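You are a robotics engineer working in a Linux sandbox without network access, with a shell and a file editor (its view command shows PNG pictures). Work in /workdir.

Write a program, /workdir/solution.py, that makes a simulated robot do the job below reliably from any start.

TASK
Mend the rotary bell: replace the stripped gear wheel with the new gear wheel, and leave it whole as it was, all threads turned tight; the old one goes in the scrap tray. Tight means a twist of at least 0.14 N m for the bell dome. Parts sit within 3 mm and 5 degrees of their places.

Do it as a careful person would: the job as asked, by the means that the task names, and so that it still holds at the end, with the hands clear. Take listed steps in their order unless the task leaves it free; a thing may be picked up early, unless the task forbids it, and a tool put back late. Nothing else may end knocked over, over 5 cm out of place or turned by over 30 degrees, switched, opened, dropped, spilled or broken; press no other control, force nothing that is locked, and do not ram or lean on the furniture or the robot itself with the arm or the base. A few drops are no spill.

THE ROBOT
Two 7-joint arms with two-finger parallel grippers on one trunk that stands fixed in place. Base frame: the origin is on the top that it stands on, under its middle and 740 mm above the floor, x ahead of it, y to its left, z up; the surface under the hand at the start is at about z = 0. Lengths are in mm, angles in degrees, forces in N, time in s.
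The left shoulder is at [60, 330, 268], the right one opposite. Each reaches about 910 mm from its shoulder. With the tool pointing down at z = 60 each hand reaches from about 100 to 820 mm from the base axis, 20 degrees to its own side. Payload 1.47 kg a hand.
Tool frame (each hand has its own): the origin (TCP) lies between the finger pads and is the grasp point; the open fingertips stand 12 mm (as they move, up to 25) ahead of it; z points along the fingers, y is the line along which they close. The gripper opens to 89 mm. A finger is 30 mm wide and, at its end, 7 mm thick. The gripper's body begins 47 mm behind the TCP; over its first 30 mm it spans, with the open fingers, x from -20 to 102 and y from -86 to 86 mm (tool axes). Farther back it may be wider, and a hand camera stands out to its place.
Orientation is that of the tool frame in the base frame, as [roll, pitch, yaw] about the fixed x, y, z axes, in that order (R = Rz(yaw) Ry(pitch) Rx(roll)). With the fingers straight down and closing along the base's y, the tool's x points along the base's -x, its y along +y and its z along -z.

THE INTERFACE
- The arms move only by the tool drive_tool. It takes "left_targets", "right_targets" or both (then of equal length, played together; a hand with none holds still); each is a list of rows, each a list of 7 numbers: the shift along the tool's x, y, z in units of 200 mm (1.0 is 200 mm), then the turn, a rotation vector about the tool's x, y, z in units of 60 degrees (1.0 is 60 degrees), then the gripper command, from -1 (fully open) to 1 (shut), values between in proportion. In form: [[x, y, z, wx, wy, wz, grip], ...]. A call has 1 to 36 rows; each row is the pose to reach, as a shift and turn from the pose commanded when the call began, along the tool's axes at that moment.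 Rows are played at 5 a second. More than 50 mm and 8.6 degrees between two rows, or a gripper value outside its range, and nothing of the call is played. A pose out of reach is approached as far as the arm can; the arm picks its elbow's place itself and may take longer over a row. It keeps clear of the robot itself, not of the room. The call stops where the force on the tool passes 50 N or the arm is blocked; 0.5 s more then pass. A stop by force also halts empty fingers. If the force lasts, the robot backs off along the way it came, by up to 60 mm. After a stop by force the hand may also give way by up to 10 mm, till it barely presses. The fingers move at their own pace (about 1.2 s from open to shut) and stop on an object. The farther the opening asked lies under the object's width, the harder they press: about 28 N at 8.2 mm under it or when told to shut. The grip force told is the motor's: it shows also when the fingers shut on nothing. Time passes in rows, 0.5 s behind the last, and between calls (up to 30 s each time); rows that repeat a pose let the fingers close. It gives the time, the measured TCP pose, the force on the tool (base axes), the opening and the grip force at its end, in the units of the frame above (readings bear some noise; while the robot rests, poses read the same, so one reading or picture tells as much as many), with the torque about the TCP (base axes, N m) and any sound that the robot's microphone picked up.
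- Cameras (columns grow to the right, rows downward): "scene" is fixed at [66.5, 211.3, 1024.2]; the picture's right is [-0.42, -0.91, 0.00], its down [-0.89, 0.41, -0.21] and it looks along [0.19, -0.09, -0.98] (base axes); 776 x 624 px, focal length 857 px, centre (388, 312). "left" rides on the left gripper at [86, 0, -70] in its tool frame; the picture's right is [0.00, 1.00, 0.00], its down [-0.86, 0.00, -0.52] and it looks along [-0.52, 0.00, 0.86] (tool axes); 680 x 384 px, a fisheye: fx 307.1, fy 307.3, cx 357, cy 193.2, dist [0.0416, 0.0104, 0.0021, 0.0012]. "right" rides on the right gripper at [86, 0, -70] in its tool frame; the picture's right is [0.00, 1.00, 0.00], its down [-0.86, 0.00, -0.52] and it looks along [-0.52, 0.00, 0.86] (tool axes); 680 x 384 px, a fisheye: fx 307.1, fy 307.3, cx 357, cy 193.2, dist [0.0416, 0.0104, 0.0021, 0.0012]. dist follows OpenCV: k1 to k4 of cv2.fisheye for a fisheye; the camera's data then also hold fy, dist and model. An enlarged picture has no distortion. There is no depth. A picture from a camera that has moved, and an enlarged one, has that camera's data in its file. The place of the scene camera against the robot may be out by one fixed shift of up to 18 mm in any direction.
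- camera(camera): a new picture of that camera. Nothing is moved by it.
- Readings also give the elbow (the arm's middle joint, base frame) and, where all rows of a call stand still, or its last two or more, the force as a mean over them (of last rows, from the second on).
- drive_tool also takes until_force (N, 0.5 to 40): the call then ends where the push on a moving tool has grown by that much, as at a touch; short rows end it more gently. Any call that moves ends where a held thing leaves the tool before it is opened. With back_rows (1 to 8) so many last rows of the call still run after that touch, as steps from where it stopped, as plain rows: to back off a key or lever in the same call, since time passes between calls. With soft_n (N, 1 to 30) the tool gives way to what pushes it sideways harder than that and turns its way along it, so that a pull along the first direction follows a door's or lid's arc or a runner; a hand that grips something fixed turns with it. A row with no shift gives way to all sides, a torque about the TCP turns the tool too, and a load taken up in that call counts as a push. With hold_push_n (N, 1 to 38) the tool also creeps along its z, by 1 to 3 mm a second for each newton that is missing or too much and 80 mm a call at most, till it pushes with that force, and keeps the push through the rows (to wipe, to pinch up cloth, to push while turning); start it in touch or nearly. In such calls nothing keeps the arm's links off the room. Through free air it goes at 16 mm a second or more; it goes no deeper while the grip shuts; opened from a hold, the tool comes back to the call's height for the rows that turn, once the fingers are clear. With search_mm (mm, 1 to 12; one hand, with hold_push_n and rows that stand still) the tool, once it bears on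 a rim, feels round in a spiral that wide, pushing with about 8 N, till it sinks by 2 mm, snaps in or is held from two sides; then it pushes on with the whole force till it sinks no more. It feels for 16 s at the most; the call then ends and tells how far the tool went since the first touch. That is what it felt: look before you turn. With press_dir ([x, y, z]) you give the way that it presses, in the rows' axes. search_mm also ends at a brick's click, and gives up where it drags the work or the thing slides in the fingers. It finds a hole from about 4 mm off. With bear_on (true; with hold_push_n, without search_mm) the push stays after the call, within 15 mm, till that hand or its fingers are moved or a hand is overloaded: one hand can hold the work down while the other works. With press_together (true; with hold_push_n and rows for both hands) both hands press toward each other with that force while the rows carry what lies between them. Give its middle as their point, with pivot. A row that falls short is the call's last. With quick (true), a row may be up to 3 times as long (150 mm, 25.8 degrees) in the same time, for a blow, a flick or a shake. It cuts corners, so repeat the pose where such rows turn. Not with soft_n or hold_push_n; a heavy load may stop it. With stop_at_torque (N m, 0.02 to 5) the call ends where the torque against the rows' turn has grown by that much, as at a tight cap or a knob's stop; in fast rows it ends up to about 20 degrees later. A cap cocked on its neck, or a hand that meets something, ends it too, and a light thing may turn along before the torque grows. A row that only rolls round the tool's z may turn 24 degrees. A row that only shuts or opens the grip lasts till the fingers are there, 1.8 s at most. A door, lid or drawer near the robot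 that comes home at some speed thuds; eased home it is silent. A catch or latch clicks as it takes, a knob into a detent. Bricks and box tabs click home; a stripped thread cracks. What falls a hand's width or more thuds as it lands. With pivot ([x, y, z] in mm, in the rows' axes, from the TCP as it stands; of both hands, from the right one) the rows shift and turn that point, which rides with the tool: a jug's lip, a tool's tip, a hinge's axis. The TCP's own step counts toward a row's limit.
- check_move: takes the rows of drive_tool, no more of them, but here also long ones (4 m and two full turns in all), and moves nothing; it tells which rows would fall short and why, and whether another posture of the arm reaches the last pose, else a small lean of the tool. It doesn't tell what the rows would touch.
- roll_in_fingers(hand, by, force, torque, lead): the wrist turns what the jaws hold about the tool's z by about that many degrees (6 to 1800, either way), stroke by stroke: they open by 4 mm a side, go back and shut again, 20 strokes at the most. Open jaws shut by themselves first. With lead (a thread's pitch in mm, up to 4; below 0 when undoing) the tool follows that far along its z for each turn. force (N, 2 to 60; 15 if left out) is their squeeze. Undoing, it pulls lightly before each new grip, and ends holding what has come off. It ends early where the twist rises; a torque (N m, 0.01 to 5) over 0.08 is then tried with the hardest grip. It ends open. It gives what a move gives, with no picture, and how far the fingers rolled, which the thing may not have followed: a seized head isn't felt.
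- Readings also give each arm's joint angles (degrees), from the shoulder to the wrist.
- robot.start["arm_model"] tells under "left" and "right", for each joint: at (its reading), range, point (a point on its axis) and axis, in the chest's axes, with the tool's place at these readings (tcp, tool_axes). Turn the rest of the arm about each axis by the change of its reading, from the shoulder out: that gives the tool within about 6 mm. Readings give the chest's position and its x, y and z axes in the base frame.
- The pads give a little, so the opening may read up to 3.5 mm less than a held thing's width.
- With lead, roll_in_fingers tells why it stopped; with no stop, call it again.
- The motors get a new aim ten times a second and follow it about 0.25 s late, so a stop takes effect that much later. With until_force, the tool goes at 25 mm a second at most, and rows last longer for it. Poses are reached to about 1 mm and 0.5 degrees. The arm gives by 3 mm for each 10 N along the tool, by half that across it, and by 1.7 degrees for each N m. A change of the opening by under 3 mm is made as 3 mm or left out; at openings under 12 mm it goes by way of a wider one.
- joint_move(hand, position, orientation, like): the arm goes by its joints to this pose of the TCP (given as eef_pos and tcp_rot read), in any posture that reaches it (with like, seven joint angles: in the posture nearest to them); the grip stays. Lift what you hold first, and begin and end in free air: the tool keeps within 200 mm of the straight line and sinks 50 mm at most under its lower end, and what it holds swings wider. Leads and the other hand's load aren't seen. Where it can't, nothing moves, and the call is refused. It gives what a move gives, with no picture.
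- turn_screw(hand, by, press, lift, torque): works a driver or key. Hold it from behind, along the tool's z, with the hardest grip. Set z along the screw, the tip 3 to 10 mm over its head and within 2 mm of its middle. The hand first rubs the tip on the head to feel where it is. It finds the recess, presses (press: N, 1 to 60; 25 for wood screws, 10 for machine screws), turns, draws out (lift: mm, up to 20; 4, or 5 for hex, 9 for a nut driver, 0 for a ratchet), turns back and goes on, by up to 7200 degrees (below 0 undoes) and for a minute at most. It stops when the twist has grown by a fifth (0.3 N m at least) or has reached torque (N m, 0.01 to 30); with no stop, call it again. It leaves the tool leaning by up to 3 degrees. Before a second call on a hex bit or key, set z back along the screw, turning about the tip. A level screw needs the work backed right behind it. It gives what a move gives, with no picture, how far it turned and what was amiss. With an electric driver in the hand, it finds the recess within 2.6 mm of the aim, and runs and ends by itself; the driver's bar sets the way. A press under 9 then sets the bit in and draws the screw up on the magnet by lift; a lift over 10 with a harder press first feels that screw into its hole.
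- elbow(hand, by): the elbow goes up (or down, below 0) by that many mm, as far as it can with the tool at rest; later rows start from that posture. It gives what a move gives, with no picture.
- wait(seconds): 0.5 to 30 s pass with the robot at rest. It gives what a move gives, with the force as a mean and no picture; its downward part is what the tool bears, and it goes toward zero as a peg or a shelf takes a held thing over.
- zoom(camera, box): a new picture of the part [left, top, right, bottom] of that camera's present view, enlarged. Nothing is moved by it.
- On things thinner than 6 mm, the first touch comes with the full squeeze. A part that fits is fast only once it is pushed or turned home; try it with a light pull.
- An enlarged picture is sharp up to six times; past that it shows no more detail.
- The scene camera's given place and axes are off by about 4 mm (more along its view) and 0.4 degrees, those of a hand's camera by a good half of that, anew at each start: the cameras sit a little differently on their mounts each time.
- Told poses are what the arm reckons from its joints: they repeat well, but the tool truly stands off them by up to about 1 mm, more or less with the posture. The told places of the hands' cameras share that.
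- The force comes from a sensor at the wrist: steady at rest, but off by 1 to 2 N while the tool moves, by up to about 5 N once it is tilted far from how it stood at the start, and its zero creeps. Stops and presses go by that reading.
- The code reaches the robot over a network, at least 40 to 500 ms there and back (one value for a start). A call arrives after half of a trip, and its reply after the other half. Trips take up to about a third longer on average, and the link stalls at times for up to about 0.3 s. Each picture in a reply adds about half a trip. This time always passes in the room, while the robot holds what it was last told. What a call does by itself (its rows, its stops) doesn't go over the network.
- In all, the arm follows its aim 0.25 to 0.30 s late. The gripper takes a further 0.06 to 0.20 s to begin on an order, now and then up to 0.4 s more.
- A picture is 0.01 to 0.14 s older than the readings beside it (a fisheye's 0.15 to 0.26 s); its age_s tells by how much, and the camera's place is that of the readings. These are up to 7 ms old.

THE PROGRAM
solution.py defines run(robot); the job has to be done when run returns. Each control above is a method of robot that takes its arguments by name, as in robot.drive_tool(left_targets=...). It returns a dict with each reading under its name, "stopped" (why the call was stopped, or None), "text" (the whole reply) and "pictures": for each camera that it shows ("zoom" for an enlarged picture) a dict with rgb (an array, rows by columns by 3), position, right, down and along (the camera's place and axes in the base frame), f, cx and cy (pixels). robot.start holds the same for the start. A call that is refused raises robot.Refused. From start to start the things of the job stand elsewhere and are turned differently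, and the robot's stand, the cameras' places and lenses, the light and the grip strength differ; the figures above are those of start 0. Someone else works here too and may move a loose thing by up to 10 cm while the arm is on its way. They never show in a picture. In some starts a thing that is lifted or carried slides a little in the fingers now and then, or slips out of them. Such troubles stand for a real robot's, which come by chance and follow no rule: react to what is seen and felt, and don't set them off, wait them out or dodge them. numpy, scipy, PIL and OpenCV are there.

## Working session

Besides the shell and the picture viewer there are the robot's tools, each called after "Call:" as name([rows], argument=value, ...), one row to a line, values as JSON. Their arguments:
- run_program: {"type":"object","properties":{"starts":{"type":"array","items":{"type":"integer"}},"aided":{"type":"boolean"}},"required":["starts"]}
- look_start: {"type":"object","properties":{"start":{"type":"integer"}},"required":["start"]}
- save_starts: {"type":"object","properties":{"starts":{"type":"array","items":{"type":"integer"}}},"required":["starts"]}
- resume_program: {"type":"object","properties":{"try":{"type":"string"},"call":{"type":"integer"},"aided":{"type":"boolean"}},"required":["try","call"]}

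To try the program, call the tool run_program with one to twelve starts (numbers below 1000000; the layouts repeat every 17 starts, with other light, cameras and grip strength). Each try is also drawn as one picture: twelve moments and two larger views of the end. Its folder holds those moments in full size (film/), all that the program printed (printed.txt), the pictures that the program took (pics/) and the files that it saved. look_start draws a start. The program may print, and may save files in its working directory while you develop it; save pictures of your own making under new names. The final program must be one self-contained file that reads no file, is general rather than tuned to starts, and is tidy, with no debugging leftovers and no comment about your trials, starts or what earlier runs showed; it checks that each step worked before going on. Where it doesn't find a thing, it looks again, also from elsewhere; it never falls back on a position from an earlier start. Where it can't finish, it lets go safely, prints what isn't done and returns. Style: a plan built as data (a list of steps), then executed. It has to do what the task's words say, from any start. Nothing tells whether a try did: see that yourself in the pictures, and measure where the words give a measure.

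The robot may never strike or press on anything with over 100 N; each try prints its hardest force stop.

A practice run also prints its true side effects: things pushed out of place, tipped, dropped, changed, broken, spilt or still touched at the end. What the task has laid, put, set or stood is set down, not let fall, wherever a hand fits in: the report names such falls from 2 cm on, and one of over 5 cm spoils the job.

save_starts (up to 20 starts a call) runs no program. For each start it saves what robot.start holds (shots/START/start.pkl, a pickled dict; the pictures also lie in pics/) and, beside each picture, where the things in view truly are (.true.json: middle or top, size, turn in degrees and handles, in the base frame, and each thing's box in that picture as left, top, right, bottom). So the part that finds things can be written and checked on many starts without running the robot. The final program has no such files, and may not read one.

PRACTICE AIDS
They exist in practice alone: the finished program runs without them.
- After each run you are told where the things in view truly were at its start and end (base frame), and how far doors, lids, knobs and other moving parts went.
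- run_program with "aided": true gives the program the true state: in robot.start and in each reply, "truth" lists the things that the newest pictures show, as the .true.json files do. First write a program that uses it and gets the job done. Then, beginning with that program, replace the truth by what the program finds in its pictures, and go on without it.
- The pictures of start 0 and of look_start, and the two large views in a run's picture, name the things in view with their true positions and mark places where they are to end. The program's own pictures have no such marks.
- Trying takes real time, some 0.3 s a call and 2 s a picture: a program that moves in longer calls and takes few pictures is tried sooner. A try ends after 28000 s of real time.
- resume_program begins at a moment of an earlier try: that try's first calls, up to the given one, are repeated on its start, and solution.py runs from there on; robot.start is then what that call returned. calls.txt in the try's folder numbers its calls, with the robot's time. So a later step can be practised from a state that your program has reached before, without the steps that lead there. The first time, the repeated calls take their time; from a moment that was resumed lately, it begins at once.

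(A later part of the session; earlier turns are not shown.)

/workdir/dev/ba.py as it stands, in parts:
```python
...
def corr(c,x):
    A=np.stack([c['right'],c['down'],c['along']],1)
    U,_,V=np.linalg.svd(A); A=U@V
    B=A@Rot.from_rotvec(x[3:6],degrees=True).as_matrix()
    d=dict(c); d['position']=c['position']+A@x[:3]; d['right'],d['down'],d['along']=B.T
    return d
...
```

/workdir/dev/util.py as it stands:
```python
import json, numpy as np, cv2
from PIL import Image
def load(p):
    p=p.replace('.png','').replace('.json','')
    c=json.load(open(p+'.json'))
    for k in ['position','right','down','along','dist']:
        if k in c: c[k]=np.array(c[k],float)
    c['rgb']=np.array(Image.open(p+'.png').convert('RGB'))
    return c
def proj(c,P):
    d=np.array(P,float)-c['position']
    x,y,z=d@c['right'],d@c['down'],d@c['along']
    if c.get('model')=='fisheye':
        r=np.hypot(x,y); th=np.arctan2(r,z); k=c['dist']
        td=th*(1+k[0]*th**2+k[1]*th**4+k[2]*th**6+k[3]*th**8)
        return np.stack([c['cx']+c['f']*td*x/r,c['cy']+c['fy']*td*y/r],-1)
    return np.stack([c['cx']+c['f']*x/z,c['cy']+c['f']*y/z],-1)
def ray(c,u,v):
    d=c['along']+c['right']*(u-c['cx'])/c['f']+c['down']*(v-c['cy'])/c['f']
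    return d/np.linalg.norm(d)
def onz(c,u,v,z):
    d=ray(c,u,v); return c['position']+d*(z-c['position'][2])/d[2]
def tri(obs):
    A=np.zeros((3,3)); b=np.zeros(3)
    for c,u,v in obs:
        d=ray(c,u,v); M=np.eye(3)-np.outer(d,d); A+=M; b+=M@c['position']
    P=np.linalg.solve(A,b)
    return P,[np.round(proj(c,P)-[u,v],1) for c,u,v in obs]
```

```bash
cd /workdir; cat dev/ba.py; cat dev/e7.py; cat dev/mont.py
```

```text
import sys,re; sys.path.insert(0,'dev')
from util import *
from scipy.optimize import least_squares
from scipy.spatial.transform import Rotation as Rot
from scipy.ndimage import map_coordinates, gaussian_filter
def ring(c,r,n=48,a0=0,a1=360):
    a=np.radians(np.linspace(a0,a1,n,endpoint=(a1-a0)<360))
    return np.array(c)+r*np.stack([np.cos(a),np.sin(a),0*a],1)
def normals(uv,closed):
    t=(np.roll(uv,-1,0)-np.roll(uv,1,0)) if closed else np.gradient(uv,axis=0)
    t/=np.linalg.norm(t,axis=1,keepdims=True)+1e-9
    return np.stack([t[:,1],-t[:,0]],1)
def find(img,uv,n,reach):
    s=np.arange(-reach,reach+.01,0.5)
    q=uv[:,None]+s[None,:,None]*n[:,None]
    prof=np.stack([map_coordinates(img[...,k],[q[...,1],q[...,0]],order=1,mode='nearest') for k in range(3)],-1)
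    g=np.linalg.norm(np.gradient(prof,axis=1),axis=2)*2
    i=np.clip((g*np.exp(-0.5*(s/reach)**2)).argmax(1),1,len(s)-2); r=np.arange(len(i))
    a,b,c=g[r,i-1],g[r,i],g[r,i+1]
    d=s[i]+0.5*np.clip(0.5*(a-c)/np.minimum(a-2*b+c,-1e-6),-1,1)
    ok=(uv>3).all(1)&(uv<677).all(1)
    return uv+d[:,None]*n, np.clip(b/8,0,1)*ok
def corr(c,x):
    A=np.stack([c['right'],c['down'],c['along']],1)
    U,_,V=np.linalg.svd(A); A=U@V
    B=A@Rot.from_rotvec(x[3:6],degrees=True).as_matrix()
    d=dict(c); d['position']=c['position']+A@x[:3]; d['right'],d['down'],d['along']=B.T
    return d
def fit(views,model,x0,prior,reaches=(10,6,3,3),out=None):
    names=list(x0); x=np.array([x0[n] for n in names],float); xs=x.copy()
    sig=np.array([prior.get(n,50) for n in names],float)
    imgs=[gaussian_filter(v['rgb'].astype(np.float32),(1,1,0)) for v in views]
    def pr(x):
        p=dict(zip(names,x)); return model(p)
    for reach in reaches:
        obs=[]
        for k,uv,closed in pr(x):
            n=normals(uv,closed); q,w=find(imgs[k],uv,n,reach); obs.append((q,n,w))
        def res(x):
            r=np.concatenate([w*((uv-q)*n).sum(1) for (k,uv,_),(q,n,w) in zip(pr(x),obs)])
            r=np.sign(r)*np.sqrt(np.log1p((r/(reach/4))**2))*(reach/4)
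            return np.concatenate([r,3*(x-xs)/sig])
        s=least_squares(res,x); x=s.x
    print('rms',np.sqrt(np.mean(s.fun**2)))
    if out:
        ims=[cv2.resize(v['rgb'],None,fx=1,fy=1) for v in views]
        for (k,uv,_),(q,n,w) in zip(pr(x),obs):
            for a,ww in zip(uv,w): cv2.circle(ims[k],(int(a[0]*16),int(a[1]*16)),16,(0,255,0),-1,cv2.LINE_AA,4)
        nc=4; ims+= [np.zeros_like(ims[0])]*(-len(ims)%nc)
        Image.fromarray(np.vstack([np.hstack(ims[i:i+nc]) for i in range(0,len(ims),nc)])).save(out)
    return dict(zip(names,x))
if __name__=='__main__':
    V=[load(f'runs/006_start1/pics/{n:03d}_zoom') for n in (82,90,98,105)]+[load(f'runs/008_start1/pics/{n:03d}_zoom') for n in (147,149,176,197)]
    def model(p):
        o=[]
        for k,v in enumerate(V):
            c=corr(v,np.array([p['c%d'%i] for i in range(6)]))
            B=np.array([p['bx']+p['ox%d'%k],p['by']+p['oy%d'%k],0])
            for s in (-1,1): o.append((k,proj(c,ring(B+[s*p['wx'],s*p['wy'],p['wz']],p['wr'])),True))
            o.append((k,proj(c,ring(B+[0,0,p['tz']],p['tr'],24)),True))
            if k!=2: o.append((k,proj(c,ring(B+[p['px'],p['py'],p['pz']],p['pr'],24)),True))
        return o
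    x0=dict(c0=0,c1=-0.9,c2=-0.6,c3=0,c4=0,c5=0,bx=318,by=169.3,wx=0,wy=17,wz=72.4,wr=5.25,tz=85,tr=1.5,px=-10,py=9,pz=58,pr=2)
    prior=dict(wz=0.01,wx=0.001)
    for k in range(len(V)):
        x0['ox%d'%k]=x0['oy%d'%k]=0; prior['ox%d'%k]=prior['oy%d'%k]=0.02
    r=fit(V,model,x0,prior,out='/tmp/a.png'); print({k:round(float(v),2) for k,v in r.items()})
def run(robot):
    L=Arm2(robot,'left')
    Y=down(90)
    L.go([388,340,200],down(45),verbose=False)
    P=np.array([388,340,100.])
    L.go(P,Y)
    def st(p,**kw):
        L.go(p,Y,verbose=False,**kw)
        print(np.round(p-P,2),'->',np.round(L.p-P,2),'err',np.round(L.p-p,2),L.r['left_tcp_rot'],L.r['left_joint angles'])
    for ax in (0,1,2):
        print('axis',ax)
        for v in list(np.arange(0.25,2.1,0.25))+list(np.arange(1.75,-0.6,-0.25))+[0]:
            st(P+v*np.eye(3)[ax])
    for rep in range(2):
        print('descent'); st(P+[0,0,20])
        for z in range(17,-13,-3): st(P+[0,0,z])
    for rep in range(2):
        print('descent uf'); st(P+[0,0,20])
        for z in range(17,-13,-3): st(P+[0,0,z],until_force=5,step=1.5)
    for Q in ([388,340,100.],[318,170,120.],[318,-30,120.]):
      P=np.array(Q)
      for rep in range(3):
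        print('closed loop'); L.go(P+[10*(rep-1),15*(rep-1),40],verbose=False); st(P+[0,0,20]); c=np.zeros(3)
        for z in range(17,2,-3):
            st(P+[0,0,z]+c,until_force=5,step=1.5); c[:2]-=0.8*(L.p-P)[:2]
import sys
from PIL import Image, ImageDraw
# usage: mont.py out ncol height files...
out=sys.argv[1]; nc=int(sys.argv[2]); H=int(sys.argv[3]); fs=sys.argv[4:]
ims=[Image.open(f).convert('RGB') for f in fs]
ims=[i.resize((int(i.width*H/i.height),H),Image.LANCZOS) for i in ims]
W=max(i.width for i in ims); nr=(len(ims)+nc-1)//nc
m=Image.new('RGB',(W*nc,H*nr)); d=ImageDraw.Draw(m)
for k,i in enumerate(ims):
    m.paste(i,(W*(k%nc),H*(k//nc))); d.text((W*(k%nc)+3,H*(k//nc)+3),'/'.join(fs[k].replace('/pics','').split('/')[-2:]),fill=(255,255,0))
m.save(out)
```

View /workdir/start0/pics/000_scene.png

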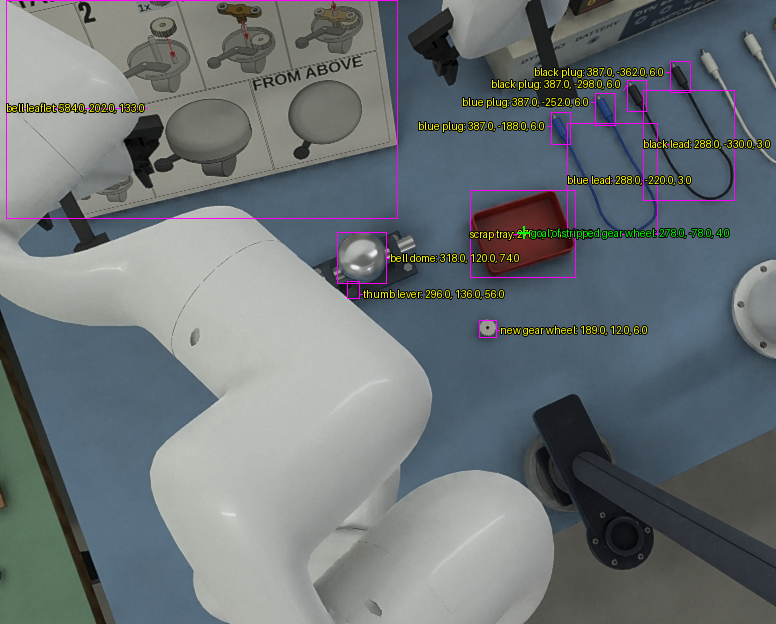

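```bash
cd /workdir; python3 dev/mont.py /tmp/m.png 3 600 runs/006_start1/pics/{113,118,124,129,134}_zoom.png runs/008_start1/pics/215_zoom.png; cat shots/1/pics/000_scene.true.json | head -150; ls shots/1/pics runs/006_start1/pics runs/008_start1/pics
```

```text
{"time_s": 0.0, "things": [{"name": "new gear wheel", "centre": [408.0, 33.0, 6.0], "size": [20.0, 20.0, 11.0], "yaw": -35.0, "tilt": 0, "foot_top_z": [0.0, 11.0], "box": [616, 480, 637, 496]}, {"name": "bell dome", "centre": [318.0, 170.0, 74.0], "size": [58.0, 58.0, 28.0], "yaw": -90.0, "tilt": 0, "foot_top_z": [60.0, 88.0], "box": [438, 400, 495, 441]}, {"name": "bell scrap", "top": [207.0, 149.0, 4.0], "size": [104.0, 74.0], "yaw": 43.0}, {"name": "thumb lever", "centre": [296.0, 186.0, 56.0], "moves": "turns", "axis": [0.0, 0.0, -1.0], "pivot": [308.0, 179.0, 56.0], "now": -0.0, "shut_open": [0.0, 24.0], "box": [421, 431, 443, 442]}, {"name": "blue plug", "centre": [387.0, -138.0, 6.0], "size": [12.0, 12.0, 46.0], "yaw": 90.0, "tilt": 90, "foot_top_z": [0.0, 12.0]}, {"name": "scrap tray", "centre": [207.0, 149.0, 13.0], "size": [110.0, 80.0, 26.0], "yaw": 43.0, "tilt": 0, "foot_top_z": [0.0, 26.0], "box": [381, 478, 460, 546]}, {"name": "blue lead", "centre": [288.0, -170.0, 3.0], "corners": [[233.0, -145.0, 2.0], [233.0, -195.0, 2.0], [366.0, -202.0, 6.0], [366.0, -138.0, 6.0]], "top_z": 6.0, "box": [742, 585, 776, 624]}, {"name": "bell parts board", "centre": [388.0, 340.0, 10.0], "size": [140.0, 60.0, 20.0], "yaw": -90.0, "tilt": 0, "foot_top_z": [0.0, 20.0], "box": [363, 393, 438, 440]}, {"name": "blue plug", "centre": [387.0, -202.0, 6.0], "size": [12.0, 12.0, 46.0], "yaw": 90.0, "tilt": 90, "foot_top_z": [0.0, 12.0]}, {"name": "bell leaflet", "centre": [605.0, 295.0, 133.0], "size": [420.0, 193.0, 265.0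], "yaw": -90.0, "tilt": 0, "foot_top_z": [0.0, 265.0], "box": [358, 173, 701, 448]}, {"name": "black plug", "centre": [387.0, -248.0, 6.0], "size": [12.0, 12.0, 46.0], "yaw": 90.0, "tilt": 90, "foot_top_z": [0.0, 12.0]}]}runs/006_start1/pics:
081_zoom.json
081_zoom.png
082_zoom.json
082_zoom.png
089_zoom.json
089_zoom.png
090_zoom.json
090_zoom.png
097_zoom.json
097_zoom.png
098_zoom.json
098_zoom.png
104_zoom.json
104_zoom.png
105_zoom.json
105_zoom.png
113_zoom.json
113_zoom.png
118_zoom.json
118_zoom.png
124_zoom.json
124_zoom.png
129_zoom.json
129_zoom.png
134_zoom.json
134_zoom.png
142_zoom.json
142_zoom.png

runs/008_start1/pics:
147_zoom.json
147_zoom.png
149_zoom.json
149_zoom.png
152_left.json
152_left.png
153_zoom.json
153_zoom.png
155_left.json
155_left.png
156_zoom.json
156_zoom.png
158_left.json
158_left.png
159_zoom.json
159_zoom.png
162_left.json
162_left.png
163_zoom.json
163_zoom.png
165_left.json
165_left.png
166_zoom.json
166_zoom.png
168_left.json
168_left.png
169_zoom.json
169_zoom.png
171_left.json
171_left.png
172_zoom.json
172_zoom.png
176_zoom.json
176_zoom.png
179_zoom.json
179_zoom.png
182_zoom.json
182_zoom.png
183_scene.json
183_scene.png
186_zoom.json
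186_zoom.png
189_zoom.json
189_zoom.png
192_zoom.json
192_zoom.png
193_scene.json
193_scene.png
197_zoom.json
197_zoom.png
199_zoom.json
199_zoom.png
202_zoom.json
202_zoom.png
204_zoom.json
204_zoom.png
205_scene.json
205_scene.png
206_zoom.json
206_zoom.png
209_zoom.json
209_zoom.png
212_zoom.json
212_zoom.png
215_zoom.json
215_zoom.png
216_scene.json
216_scene.png
220_zoom.json
220_zoom.png
222_zoom.json
222_zoom.png
225_zoom.json
225_zoom.png
227_zoom.json
227_zoom.png
228_scene.json
228_scene.png
229_zoom.json
229_zoom.png

shots/1/pics:
000_left.json
000_left.png
000_left.true.json
000_right.json
000_right.png
000_right.true.json
000_scene.json
000_scene.png
000_scene.true.json
```

View /tmp/m.png

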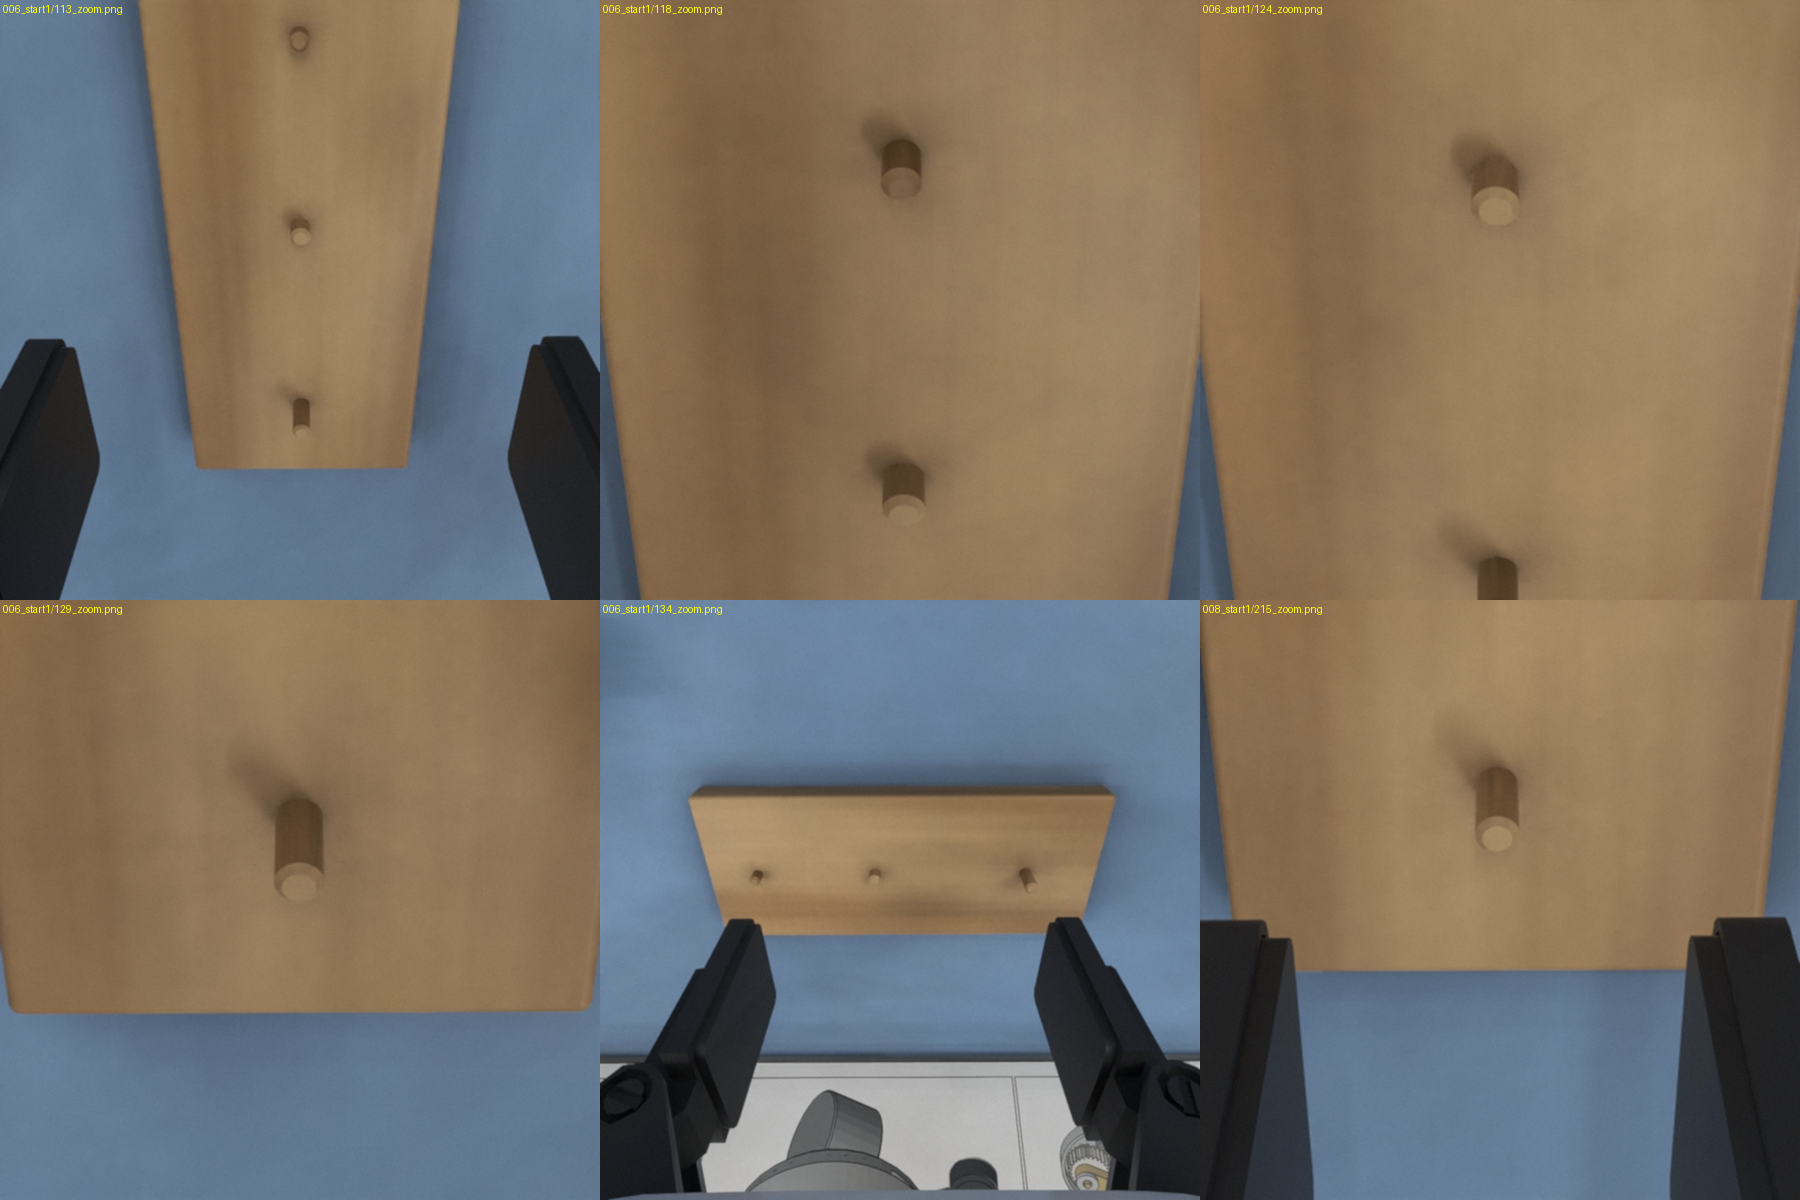

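```bash
cd /workdir; cat > dev/pegs.py <<'E'
import sys; sys.path.insert(0,'dev')
from ba import *
V={n:corr(load(f'runs/006_start1/pics/{n:03d}_zoom'),np.array([-.25,-1.51,-.91,-.19,.16,.27])) for n in (113,118,124,129,134)}
V[215]=corr(load('runs/008_start1/pics/215_zoom'),np.array([-.25,-1.51,-.91,-.19,.16,.27]))
k=680/600
def o(n,u,v): return (V[n],u*k,v*k)
print(tri([o(113,299,39),o(118,301,183),o(134,157,279)]))
print(tri([o(113,301,237),o(118,304,512),o(124,296,210),o(134,275,278)]))
print(tri([o(113,302,431),o(129,298,287),o(215,297,237),o(134,431,287)]))
for n,u,v in [(134,89,197),(134,515,197),(113,196,468),(113,408,467),(129,10,412),(129,592,408)]:
    print(onz(V[n],u*k,v*k,10))
for n in V: print(n,V[n]['position'],V[n]['f'])
E
python3 dev/pegs.py; python3 dev/mont.py /tmp/m.png 4 450 runs/008_start1/pics/{147,149,176,179,182,186,189,192,197,199,202,204,206,209,212,220}_zoom.png
```

```text
(array([388.27235041, 287.675067  ,  13.03319717]), [array([0.4, 3.4]), array([-1.3, -4.4]), array([-0.9,  0. ])])
(array([388.01918301, 329.96693378,  13.8106764 ]), [array([0.5, 0.5]), array([ 0.7, -2.2]), array([ 1.8, -2.1]), array([0.6, 1.2])])
(array([388.12487766, 383.85784437,  19.30804178]), [array([-0.3,  0.3]), array([ 1.9, -3.4]), array([ 0.5, -1.4]), array([0.9, 0.7])])
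[357.97824161 270.55343842  10.        ]
[358.60690115 408.93236326  10.        ]
[417.99164033 408.38871223  10.        ]
[358.1725442  408.43306047  10.        ]
[417.81393256 408.49733944  10.        ]
[358.29994169 408.30839547  10.        ]
113 [388.15052119 252.1370661  140.99821325] 775.8
118 [387.65070015 203.83709159 125.19816682] 1747.5
124 [388.15070016 243.43709144 125.99831771] 1749.4
129 [387.95156391 294.23721445 125.29835202] 1749.4
134 [300.33744395 339.14701598 139.39023916] 490.5
215 [388.74558002 293.93638788 149.59207828] 1771.9
```

View /tmp/m.png

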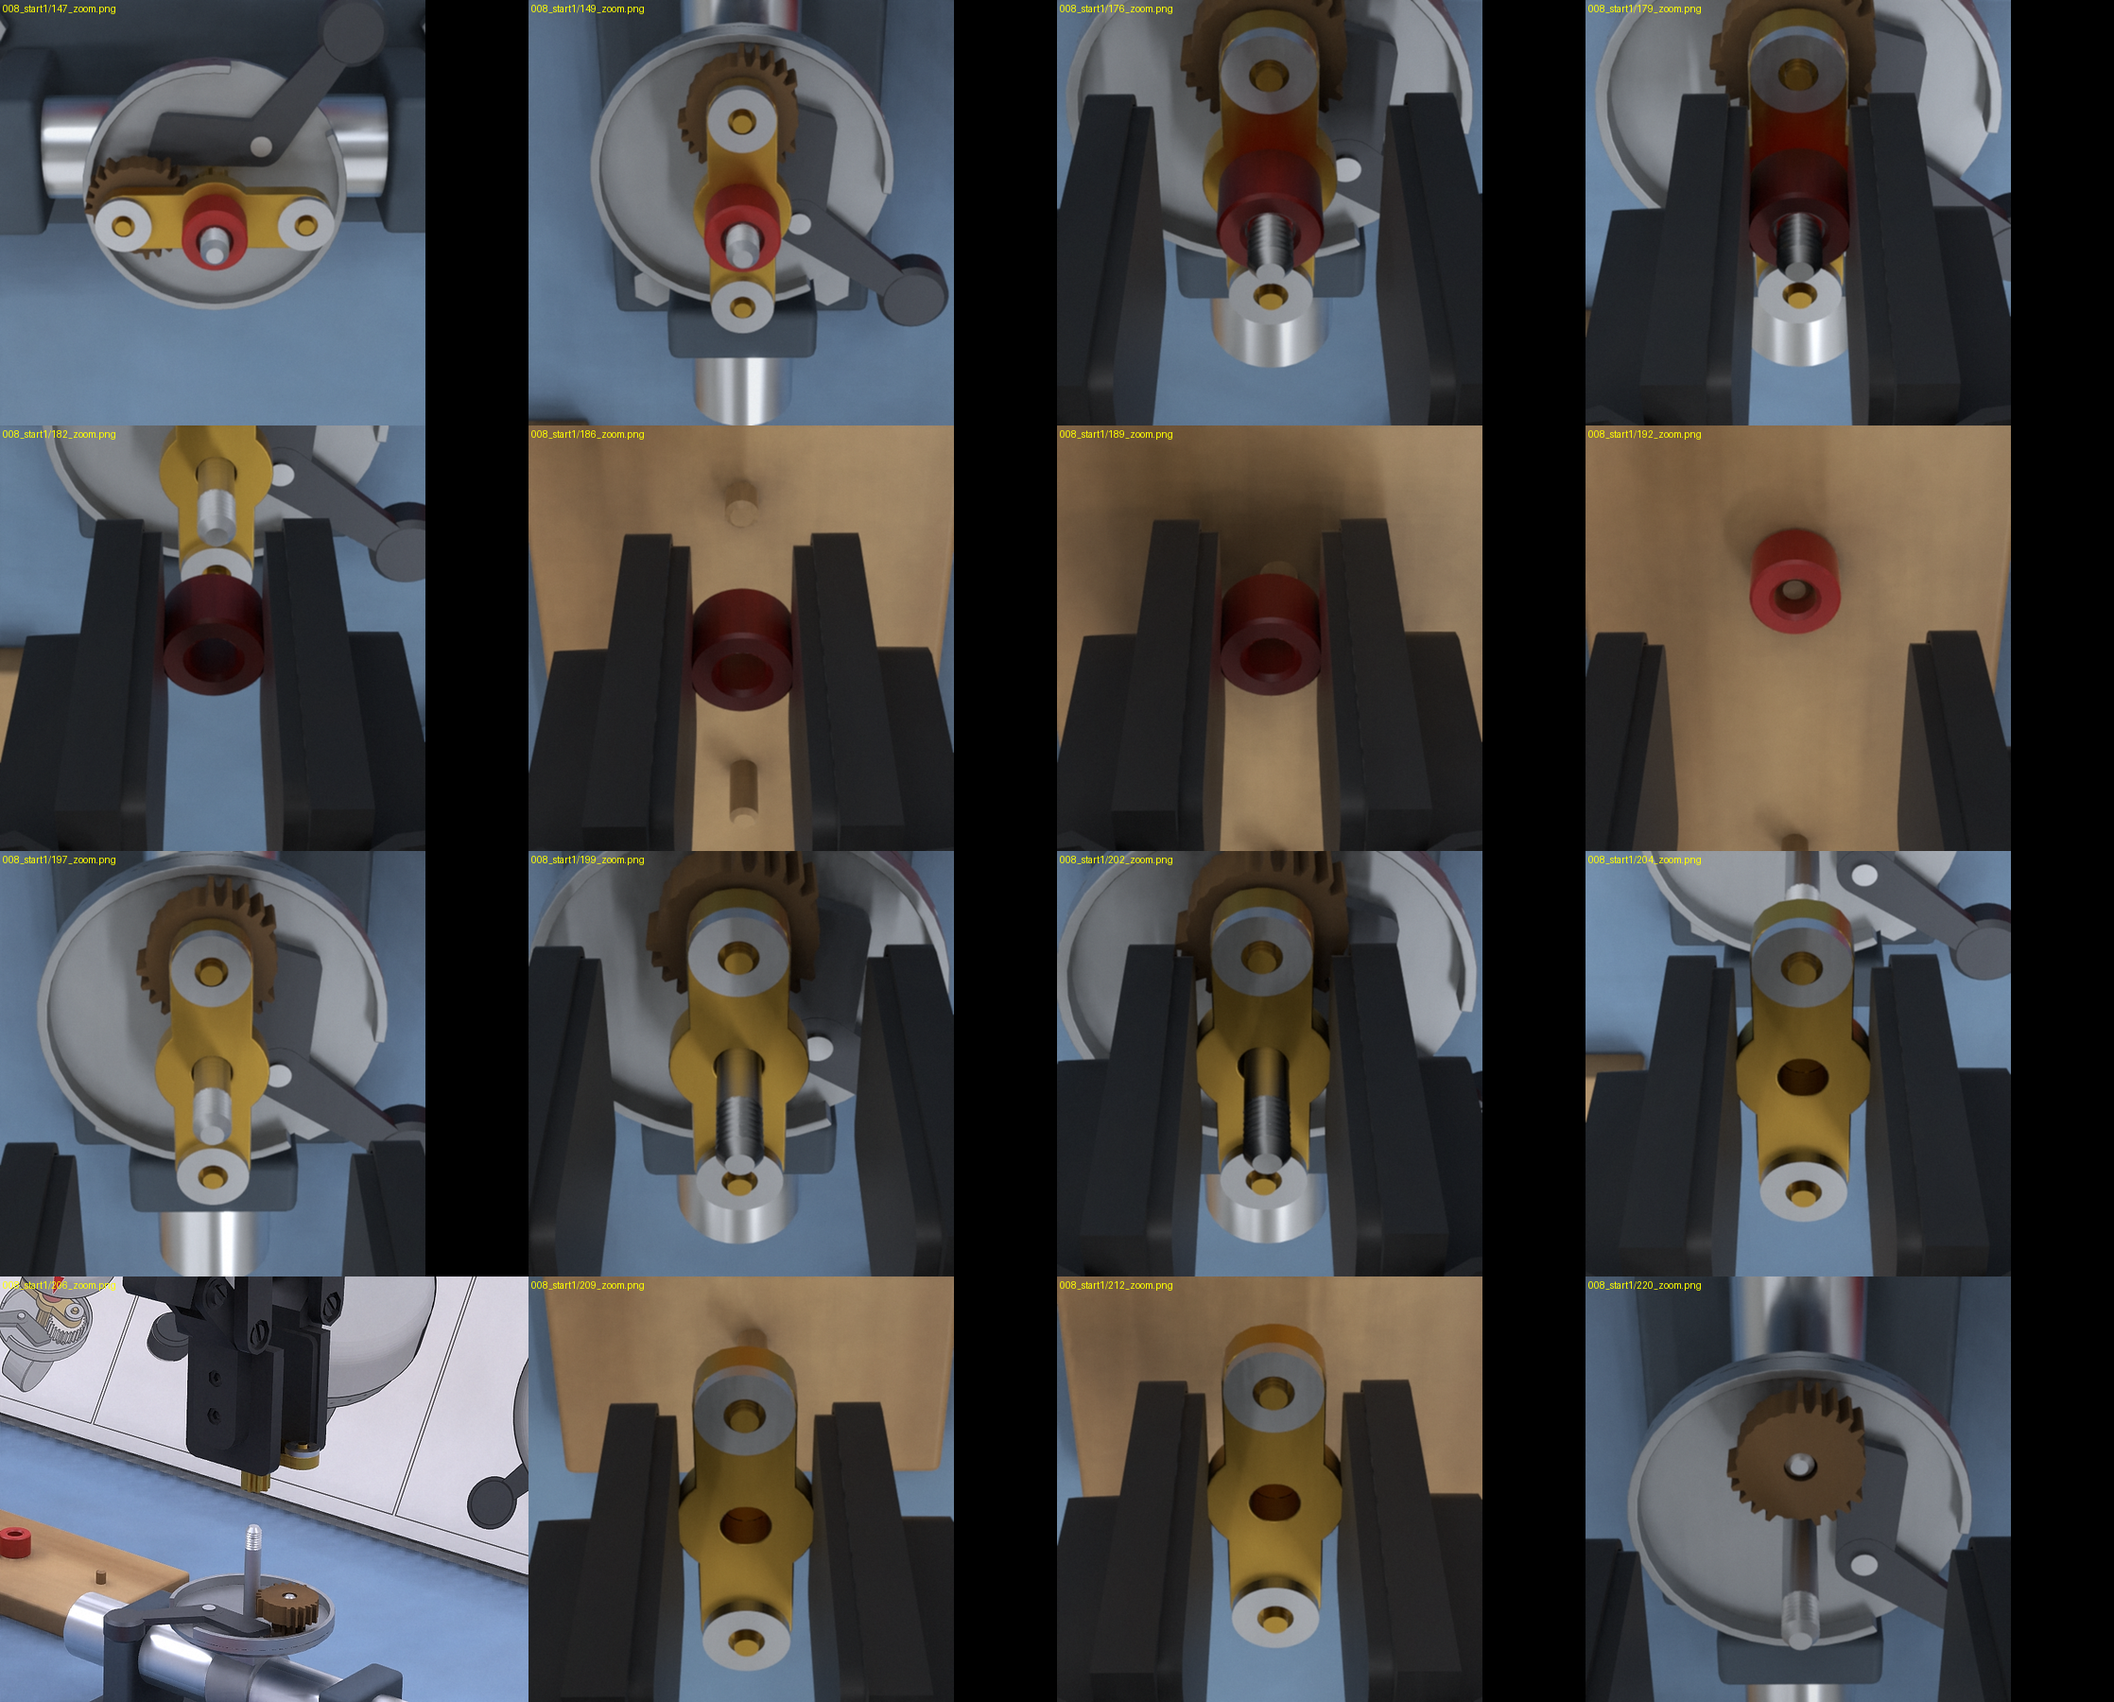

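```bash
cd /workdir; cut -c1-150 runs/008_start1/calls.txt | sed -n '170,232p'; cat dev/e6.py; grep -v "^      |" runs/008_start1/printed.txt | cut -c1-230 | tail -50
```

```text
170 316.4 s zoom
171 318.9 s drive_tool
172 319.1 s zoom
173 320.8 s drive_tool
174 322.1 s wait
175 322.3 s zoom
176 326.1 s drive_tool
177 326.4 s zoom
178 326.8 s camera
179 327.2 s zoom
180 330.1 s drive_tool
181 331.4 s drive_tool
182 331.6 s zoom
183 334.4 s drive_tool
184 335.6 s wait
185 335.9 s zoom
186 338.1 s drive_tool
187 339.1 s drive_tool
188 339.3 s zoom
189 339.7 s camera
190 340.9 s drive_tool
191 342.4 s drive_tool
192 345.2 s drive_tool
193 345.4 s zoom
194 348.7 s drive_tool
195 348.9 s zoom
196 350.6 s drive_tool
197 351.8 s wait
198 352.0 s zoom
199 356.3 s drive_tool
200 356.5 s zoom
201 356.8 s camera
202 357.3 s zoom
def run(robot):
    L=Arm2(robot,'left')
    B=np.array([318,169.4,0.]); Y=down(90)
    L.go(B+[0,0,190],down(0))
    zoom_at(L,B+[0,0,72],57)
    L.go(B+[0,0,160],Y); zoom_at(L,B+[0,0,72],57)
    L.go([290,300,200],Y)
    for op in [89,70,50,30,20,12,6]:
        L.grip(op); robot.camera(camera='left'); zoom_at(L,tool_pt(L,[10,0,15]),57 if op<31 else 140)
    L.grip(26)
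    L.go(B+[0,0,130],Y)
    L.go(B+[0,0,72.3+25.5],step=5,until_force=4); zoom_at(L,B+[0,0,75],57)
    L.grip(4); L.wait(); zoom_at(L,B+[0,0,75],57)
    L.go(B+[0,0,125],step=3); zoom_at(L,tool_pt(L,[0,0,22]),57); show(robot)
    L.go([388,331,125]); L.go([388,331,60]); zoom_at(L,tool_pt(L,[0,0,25]),57)
    L.go([388,331,40],step=2,until_force=4); L.wait(); zoom_at(L,tool_pt(L,[0,0,22]),57)
    L.grip(26); L.go([388,331,65]); zoom_at(L,[388,331,24],57); show(robot)
    L.go([388,331,130]); L.grip(28)
    L.go(B+[0,0,130]); zoom_at(L,B+[0,0,70],57)
    L.go(B+[0,0,66.7+25.5],step=5,until_force=4); zoom_at(L,B+[0,0,70],57)
    L.grip(6); L.wait(); zoom_at(L,B+[0,0,70],57)
    L.go(B+[0,0,135],step=3); zoom_at(L,tool_pt(L,[0,0,24]),57); show(robot)
    robot.zoom(camera='scene',box=[400,330,540,460])
    L.go([388,381,135]); L.go([388,381,72]); zoom_at(L,tool_pt(L,[0,0,28]),57)
    L.go([388,381,50],step=2,until_force=4); L.wait(); zoom_at(L,tool_pt(L,[0,0,24]),57)
    L.grip(30); L.go([388,381,80]); zoom_at(L,[388,381,34],57); show(robot)
    L.go([388,381,130]); L.grip(32)
    G=B+[0,-14,0]
    L.go(G+[0,0,125]); zoom_at(L,G+[0,5,64],57)
    L.go(G+[0,0,60.5+25.5],step=5,until_force=4); zoom_at(L,G+[0,0,64],57)
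    L.grip(10); L.wait(); zoom_at(L,G+[0,0,64],57)
    L.go(G+[0,0,135],step=3); zoom_at(L,tool_pt(L,[0,0,22]),57); show(robot)
    robot.zoom(camera='scene',box=[400,330,540,460])
grip 4 t=295.8 pos=[318.3, 169.6, 97.3] rot=[-179.9, 0.0, -90.1] F=[0.0, 0.4, 0.1] T=[-0.02, -0.04, 0.0] op=12.0 gf=22.0 j=[22.4, -19.7, 10.2, 160.4, 5.4, 39.0, -62.3]
wait t=297.0 pos=[318.3, 169.6, 97.3] rot=[-179.9, 0.0, -90.1] F=[0.1, 0.4, 0.2] T=[-0.03, -0.05, -0.01] op=12.0 gf=21.6 j=[22.4, -19.7, 10.2, 160.5, 5.4, 39.0, -62.3]
zoom [300, 199, 414, 313] (680, 680, 3) 1727.6 339.9 -32.6 [ 0.002   0.5168 -0.856 ]
go [318.  169.4 125. ] t=300.1 pos=[318.7, 169.8, 124.6] rot=[-179.9, -0.1, -90.1] F=[0.0, 0.1, -0.2] T=[-0.03, 0.0, -0.01] op=12.0 gf=22.0 j=[22.6, -24.1, 9.6, 158.4, 5.5, 45.4, -62.6]
zoom [300, 199, 414, 313] (680, 680, 3) 1727.6 339.9 -32.6 [ 0.0023  0.5165 -0.8563]
   TRUTH [('new gear wheel', [408.0, 33.0, 6.0], -35.0, 0), ('bell striker', [318.0, 170.0, 64.0], -90.0, 0), ('retaining collar', [318.0, 170.0, 103.0], -90.0, 0), ('bell dome', [257.0, 328.0, 14.0], 53.0, 0), ('stripped gear whe
go [388. 331. 125.] t=302.7 pos=[389.1, 331.6, 125.3] rot=[-179.9, 0.0, -90.1] F=[-0.1, 0.4, -0.1] T=[-0.06, -0.03, 0.0] op=12.0 gf=21.9 j=[8.9, -18.5, -9.4, 153.9, -4.3, 44.4, -87.1]
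go [388. 331.  60.] t=303.8 pos=[388.6, 331.5, 60.3] rot=[-180.0, 0.0, -90.1] F=[-0.5, 0.2, -0.4] T=[-0.04, -0.07, 0.01] op=12.0 gf=21.7 j=[9.7, -7.4, -10.4, 157.4, -2.7, 29.9, -88.5]
zoom [300, 195, 414, 309] (680, 680, 3) 1737.5 339.9 -10.2 [ 0.0017  0.5172 -0.8559]
go [388. 331.  40.] t=306.9 pos=[389.4, 331.5, 40.5] rot=[-179.9, 0.0, -90.1] F=[-0.1, 0.2, 0.3] T=[-0.06, -0.03, 0.0] op=12.0 gf=21.5 j=[10.0, -3.2, -10.5, 157.7, -1.3, 25.3, -89.4]
wait t=308.1 pos=[389.3, 331.6, 40.5] rot=[-179.9, 0.0, -90.1] F=[-0.2, 0.2, 0.1] T=[-0.06, -0.01, 0.01] op=12.0 gf=21.9 j=[10.0, -3.2, -10.5, 157.7, -1.3, 25.3, -89.4]
zoom [300, 199, 414, 313] (680, 680, 3) 1727.6 339.9 -32.6 [ 0.0018  0.5172 -0.8559]
grip 26 t=309.8 pos=[389.3, 331.6, 40.4] rot=[-179.9, 0.0, -90.1] F=[-0.1, 0.3, 0.0] T=[-0.05, -0.03, 0.0] op=25.9 gf=0.0 j=[10.0, -3.2, -10.5, 157.7, -1.3, 25.3, -89.4]
go [388. 331.  65.] t=310.9 pos=[389.6, 331.5, 65.8] rot=[-179.9, 0.0, -90.1] F=[-0.1, 0.2, 0.1] T=[-0.03, -0.02, -0.01] op=25.9 gf=0.1 j=[9.6, -8.5, -10.3, 157.2, -2.9, 31.1, -88.3]
zoom [303, 169, 417, 283] (680, 680, 3) 1767.7 321.3 142.8 [ 0.0017  0.5172 -0.8559]
   TRUTH [('new gear wheel', [408.0, 33.0, 6.0], -35.0, 0), ('bell striker', [318.0, 170.0, 64.0], -90.0, 0), ('retaining collar', [388.0, 330.0, 14.0], -105.0, 0), ('bell dome', [257.0, 328.0, 14.0], 53.0, 0), ('stripped gear whe
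go [388. 331. 130.] t=312.7 pos=[388.5, 331.3, 130.4] rot=[-179.8, 0.0, -90.1] F=[-0.1, 0.1, 0.2] T=[-0.01, -0.02, 0.0] op=25.9 gf=0.0 j=[9.0, -19.4, -9.4, 153.7, -4.4, 45.3, -86.9]
grip 28 t=314.3 pos=[388.6, 331.1, 130.3] rot=[-179.9, 0.0, -90.1] F=[-0.1, 0.3, -0.1] T=[-0.05, -0.02, 0.0] op=29.3 gf=0.0 j=[9.1, -19.3, -9.5, 153.6, -4.3, 45.4, -86.9]
go [318.  169.4 130. ] t=316.2 pos=[318.0, 169.8, 129.7] rot=[-179.8, 0.1, -90.1] F=[-0.2, 0.3, -0.4] T=[-0.03, -0.04, 0.0] op=29.3 gf=0.0 j=[23.3, -24.8, 9.0, 158.1, 5.0, 46.5, -62.0]
zoom [300, 147, 414, 261] (680, 680, 3) 1786.4 339.9 274.4 [ 0.0036  0.5197 -0.8544]
go [318.  169.4  92.2] t=318.9 pos=[318.9, 170.1, 91.4] rot=[-179.8, 0.2, -90.1] F=[-0.2, 0.2, -0.1] T=[-0.03, -0.04, 0.0] op=29.3 gf=0.0 j=[23.0, -18.5, 9.6, 160.7, 4.6, 37.6, -61.6]
zoom [302, 199, 416, 313] (680, 680, 3) 1727.6 327.9 -32.6 [ 0.0036  0.5197 -0.8544]
grip 6 t=320.8 pos=[318.8, 170.1, 91.5] rot=[-179.8, 0.2, -90.1] F=[-0.5, 0.1, 0.0] T=[-0.04, -0.03, 0.0] op=16.1 gf=23.8 j=[23.0, -18.5, 9.6, 160.7, 4.6, 37.6, -61.7]
wait t=322.1 pos=[318.8, 170.1, 91.5] rot=[-179.8, 0.2, -90.1] F=[-0.5, 0.2, 0.0] T=[-0.03, -0.03, 0.01] op=16.1 gf=23.7 j=[23.0, -18.5, 9.6, 160.7, 4.6, 37.6, -61.7]
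zoom [302, 199, 416, 313] (680, 680, 3) 1727.6 327.9 -32.6 [ 0.0036  0.5196 -0.8544]
go [318.  169.4 135. ] t=326.1 pos=[318.2, 169.7, 134.4] rot=[-179.8, 0.2, -90.1] F=[-0.2, 0.3, -0.3] T=[-0.04, -0.04, -0.01] op=16.1 gf=24.1 j=[23.4, -25.5, 8.8, 157.7, 4.8, 47.6, -62.0]
zoom [299, 196, 413, 310] (680, 680, 3) 1733.5 346.0 -15.7 [ 0.0037  0.5197 -0.8544]
   TRUTH [('new gear wheel', [408.0, 33.0, 6.0], -35.0, 0), ('bell striker', [318.0, 170.0, 107.0], -90.0, 0), ('retaining collar', [388.0, 330.0, 14.0], -105.0, 0), ('bell dome', [257.0, 328.0, 14.0], 53.0, 0), ('stripped gear wh
go [388. 381. 135.] t=330.1 pos=[389.6, 380.4, 134.9] rot=[-179.8, 0.2, -90.1] F=[-0.1, 0.1, -0.3] T=[-0.02, -0.02, 0.0] op=16.1 gf=23.9 j=[6.8, -19.4, -15.6, 152.4, -7.4, 46.4, -93.0]
go [388. 381.  72.] t=331.4 pos=[389.4, 380.6, 72.5] rot=[-179.8, 0.2, -90.1] F=[-0.5, 0.7, -0.3] T=[-0.09, -0.07, 0.01] op=16.1 gf=24.4 j=[7.8, -9.3, -17.3, 156.2, -5.5, 32.6, -94.8]
zoom [299, 190, 413, 304] (680, 680, 3) 1743.4 345.7 18.9 [ 0.0033  0.5202 -0.854 ]
go [388. 381.  50.] t=334.4 pos=[390.1, 380.5, 56.4] rot=[-179.8, 0.2, -90.1] F=[-0.3, 0.0, 0.5] T=[-0.03, -0.01, 0.0] op=16.1 gf=24.1 j=[8.2, -6.0, -17.5, 156.6, -4.1, 28.9, -95.8]
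wait t=335.6 pos=[390.2, 380.5, 56.4] rot=[-179.8, 0.2, -90.1] F=[-0.2, 0.1, 0.1] T=[-0.03, -0.02, 0.0] op=16.1 gf=24.0 j=[8.2, -6.0, -17.5, 156.6, -4.1, 28.9, -95.8]
zoom [299, 196, 413, 310] (680, 680, 3) 1733.5 346.0 -15.7 [ 0.0037  0.5203 -0.854 ]
grip 30 t=338.1 pos=[389.7, 381.4, 56.6] rot=[-179.8, 0.2, -90.1] F=[-0.1, 0.4, -0.2] T=[-0.07, -0.02, 0.01] op=30.0 gf=0.1 j=[8.2, -6.0, -17.6, 156.7, -4.1, 28.9, -95.9]
go [388. 381.  80.] t=339.1 pos=[388.9, 381.8, 79.2] rot=[-179.8, 0.2, -90.1] F=[0.0, 0.3, -0.3] T=[-0.05, -0.01, 0.0] op=30.0 gf=0.1 j=[7.5, -10.7, -17.2, 156.1, -5.9, 34.0, -94.6]
zoom [302, 164, 416, 278] (680, 680, 3) 1771.9 327.6 172.4 [ 0.0039  0.5203 -0.8539]
   TRUTH [('new gear wheel', [408.0, 33.0, 6.0], -35.0, 0), ('bell striker', [429.0, 365.0, 9.0], -97.0, 180), ('retaining collar', [388.0, 330.0, 14.0], -105.0, 0), ('bell dome', [257.0, 328.0, 14.0], 53.0, 0), ('stripped gear wh
go [388. 381. 130.] t=340.9 pos=[388.8, 381.3, 130.0] rot=[-179.7, 0.2, -90.1] F=[-0.2, 0.2, -0.1] T=[-0.03, -0.02, 0.0] op=30.0 gf=0.1 j=[6.8, -19.0, -15.9, 153.0, -7.5, 45.2, -93.1]
grip 32 t=342.4 pos=[388.9, 381.2, 130.2] rot=[-179.8, 0.2, -90.1] F=[-0.1, 0.3, -0.2] T=[-0.05, -0.02, 0.0] op=33.1 gf=0.0 j=[6.9, -18.9, -15.9, 152.9, -7.5, 45.3, -93.1]
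go [318.  155.4 125. ] t=345.2 pos=[318.6, 155.8, 124.0] rot=[-179.8, 0.2, -90.1] F=[-0.1, 0.1, -0.3] T=[-0.03, -0.01, 0.0] op=32.9 gf=0.1 j=[25.3, -22.1, 9.1, 157.2, 4.5, 44.7, -59.6]
zoom [301, 155, 415, 269] (680, 680, 3) 1780.2 333.9 226.1 [ 0.0039  0.5195 -0.8544]
go [318.  155.4  86. ] t=348.7 pos=[318.6, 156.3, 85.0] rot=[-179.8, 0.2, -90.1] F=[0.1, 0.2, -0.1] T=[-0.04, 0.01, 0.0] op=33.1 gf=0.0 j=[25.1, -15.7, 9.6, 159.7, 4.0, 35.8, -59.0]
zoom [301, 199, 415, 313] (680, 680, 3) 1727.6 333.7 -32.6 [ 0.0037  0.5198 -0.8543]
grip 10 t=350.6 pos=[318.7, 156.3, 85.1] rot=[-179.8, 0.2, -90.1] F=[-0.1, 0.2, -0.1] T=[-0.04, -0.01, 0.0] op=19.7 gf=24.1 j=[25.1, -15.7, 9.6, 159.7, 4.0, 35.8, -59.1]
wait t=351.8 pos=[318.7, 156.3, 85.1] rot=[-179.8, 0.2, -90.1] F=[-0.1, 0.1, -0.1] T=[-0.03, -0.01, 0.0] op=19.7 gf=24.4 j=[25.1, -15.7, 9.6, 159.7, 4.0, 35.8, -59.1]
zoom [301, 199, 415, 313] (680, 680, 3) 1727.6 333.7 -32.6 [ 0.0036  0.5198 -0.8543]
go [318.  155.4 135. ] t=356.3 pos=[318.6, 155.6, 134.1] rot=[-179.8, 0.2, -90.1] F=[-0.2, 0.2, -0.2] T=[-0.02, -0.04, 0.0] op=19.7 gf=23.8 j=[25.6, -23.6, 8.8, 156.3, 4.5, 47.0, -59.5]
zoom [299, 199, 413, 313] (680, 680, 3) 1727.6 346.0 -32.6 [ 0.0042  0.5195 -0.8544]
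   TRUTH [('new gear wheel', [408.0, 33.0, 6.0], -35.0, 0), ('bell striker', [429.0, 365.0, 9.0], -97.0, 180), ('retaining collar', [388.0, 330.0, 14.0], -105.0, 0), ('bell dome', [257.0, 328.0, 14.0], 53.0, 0), ('stripped gear wh
```

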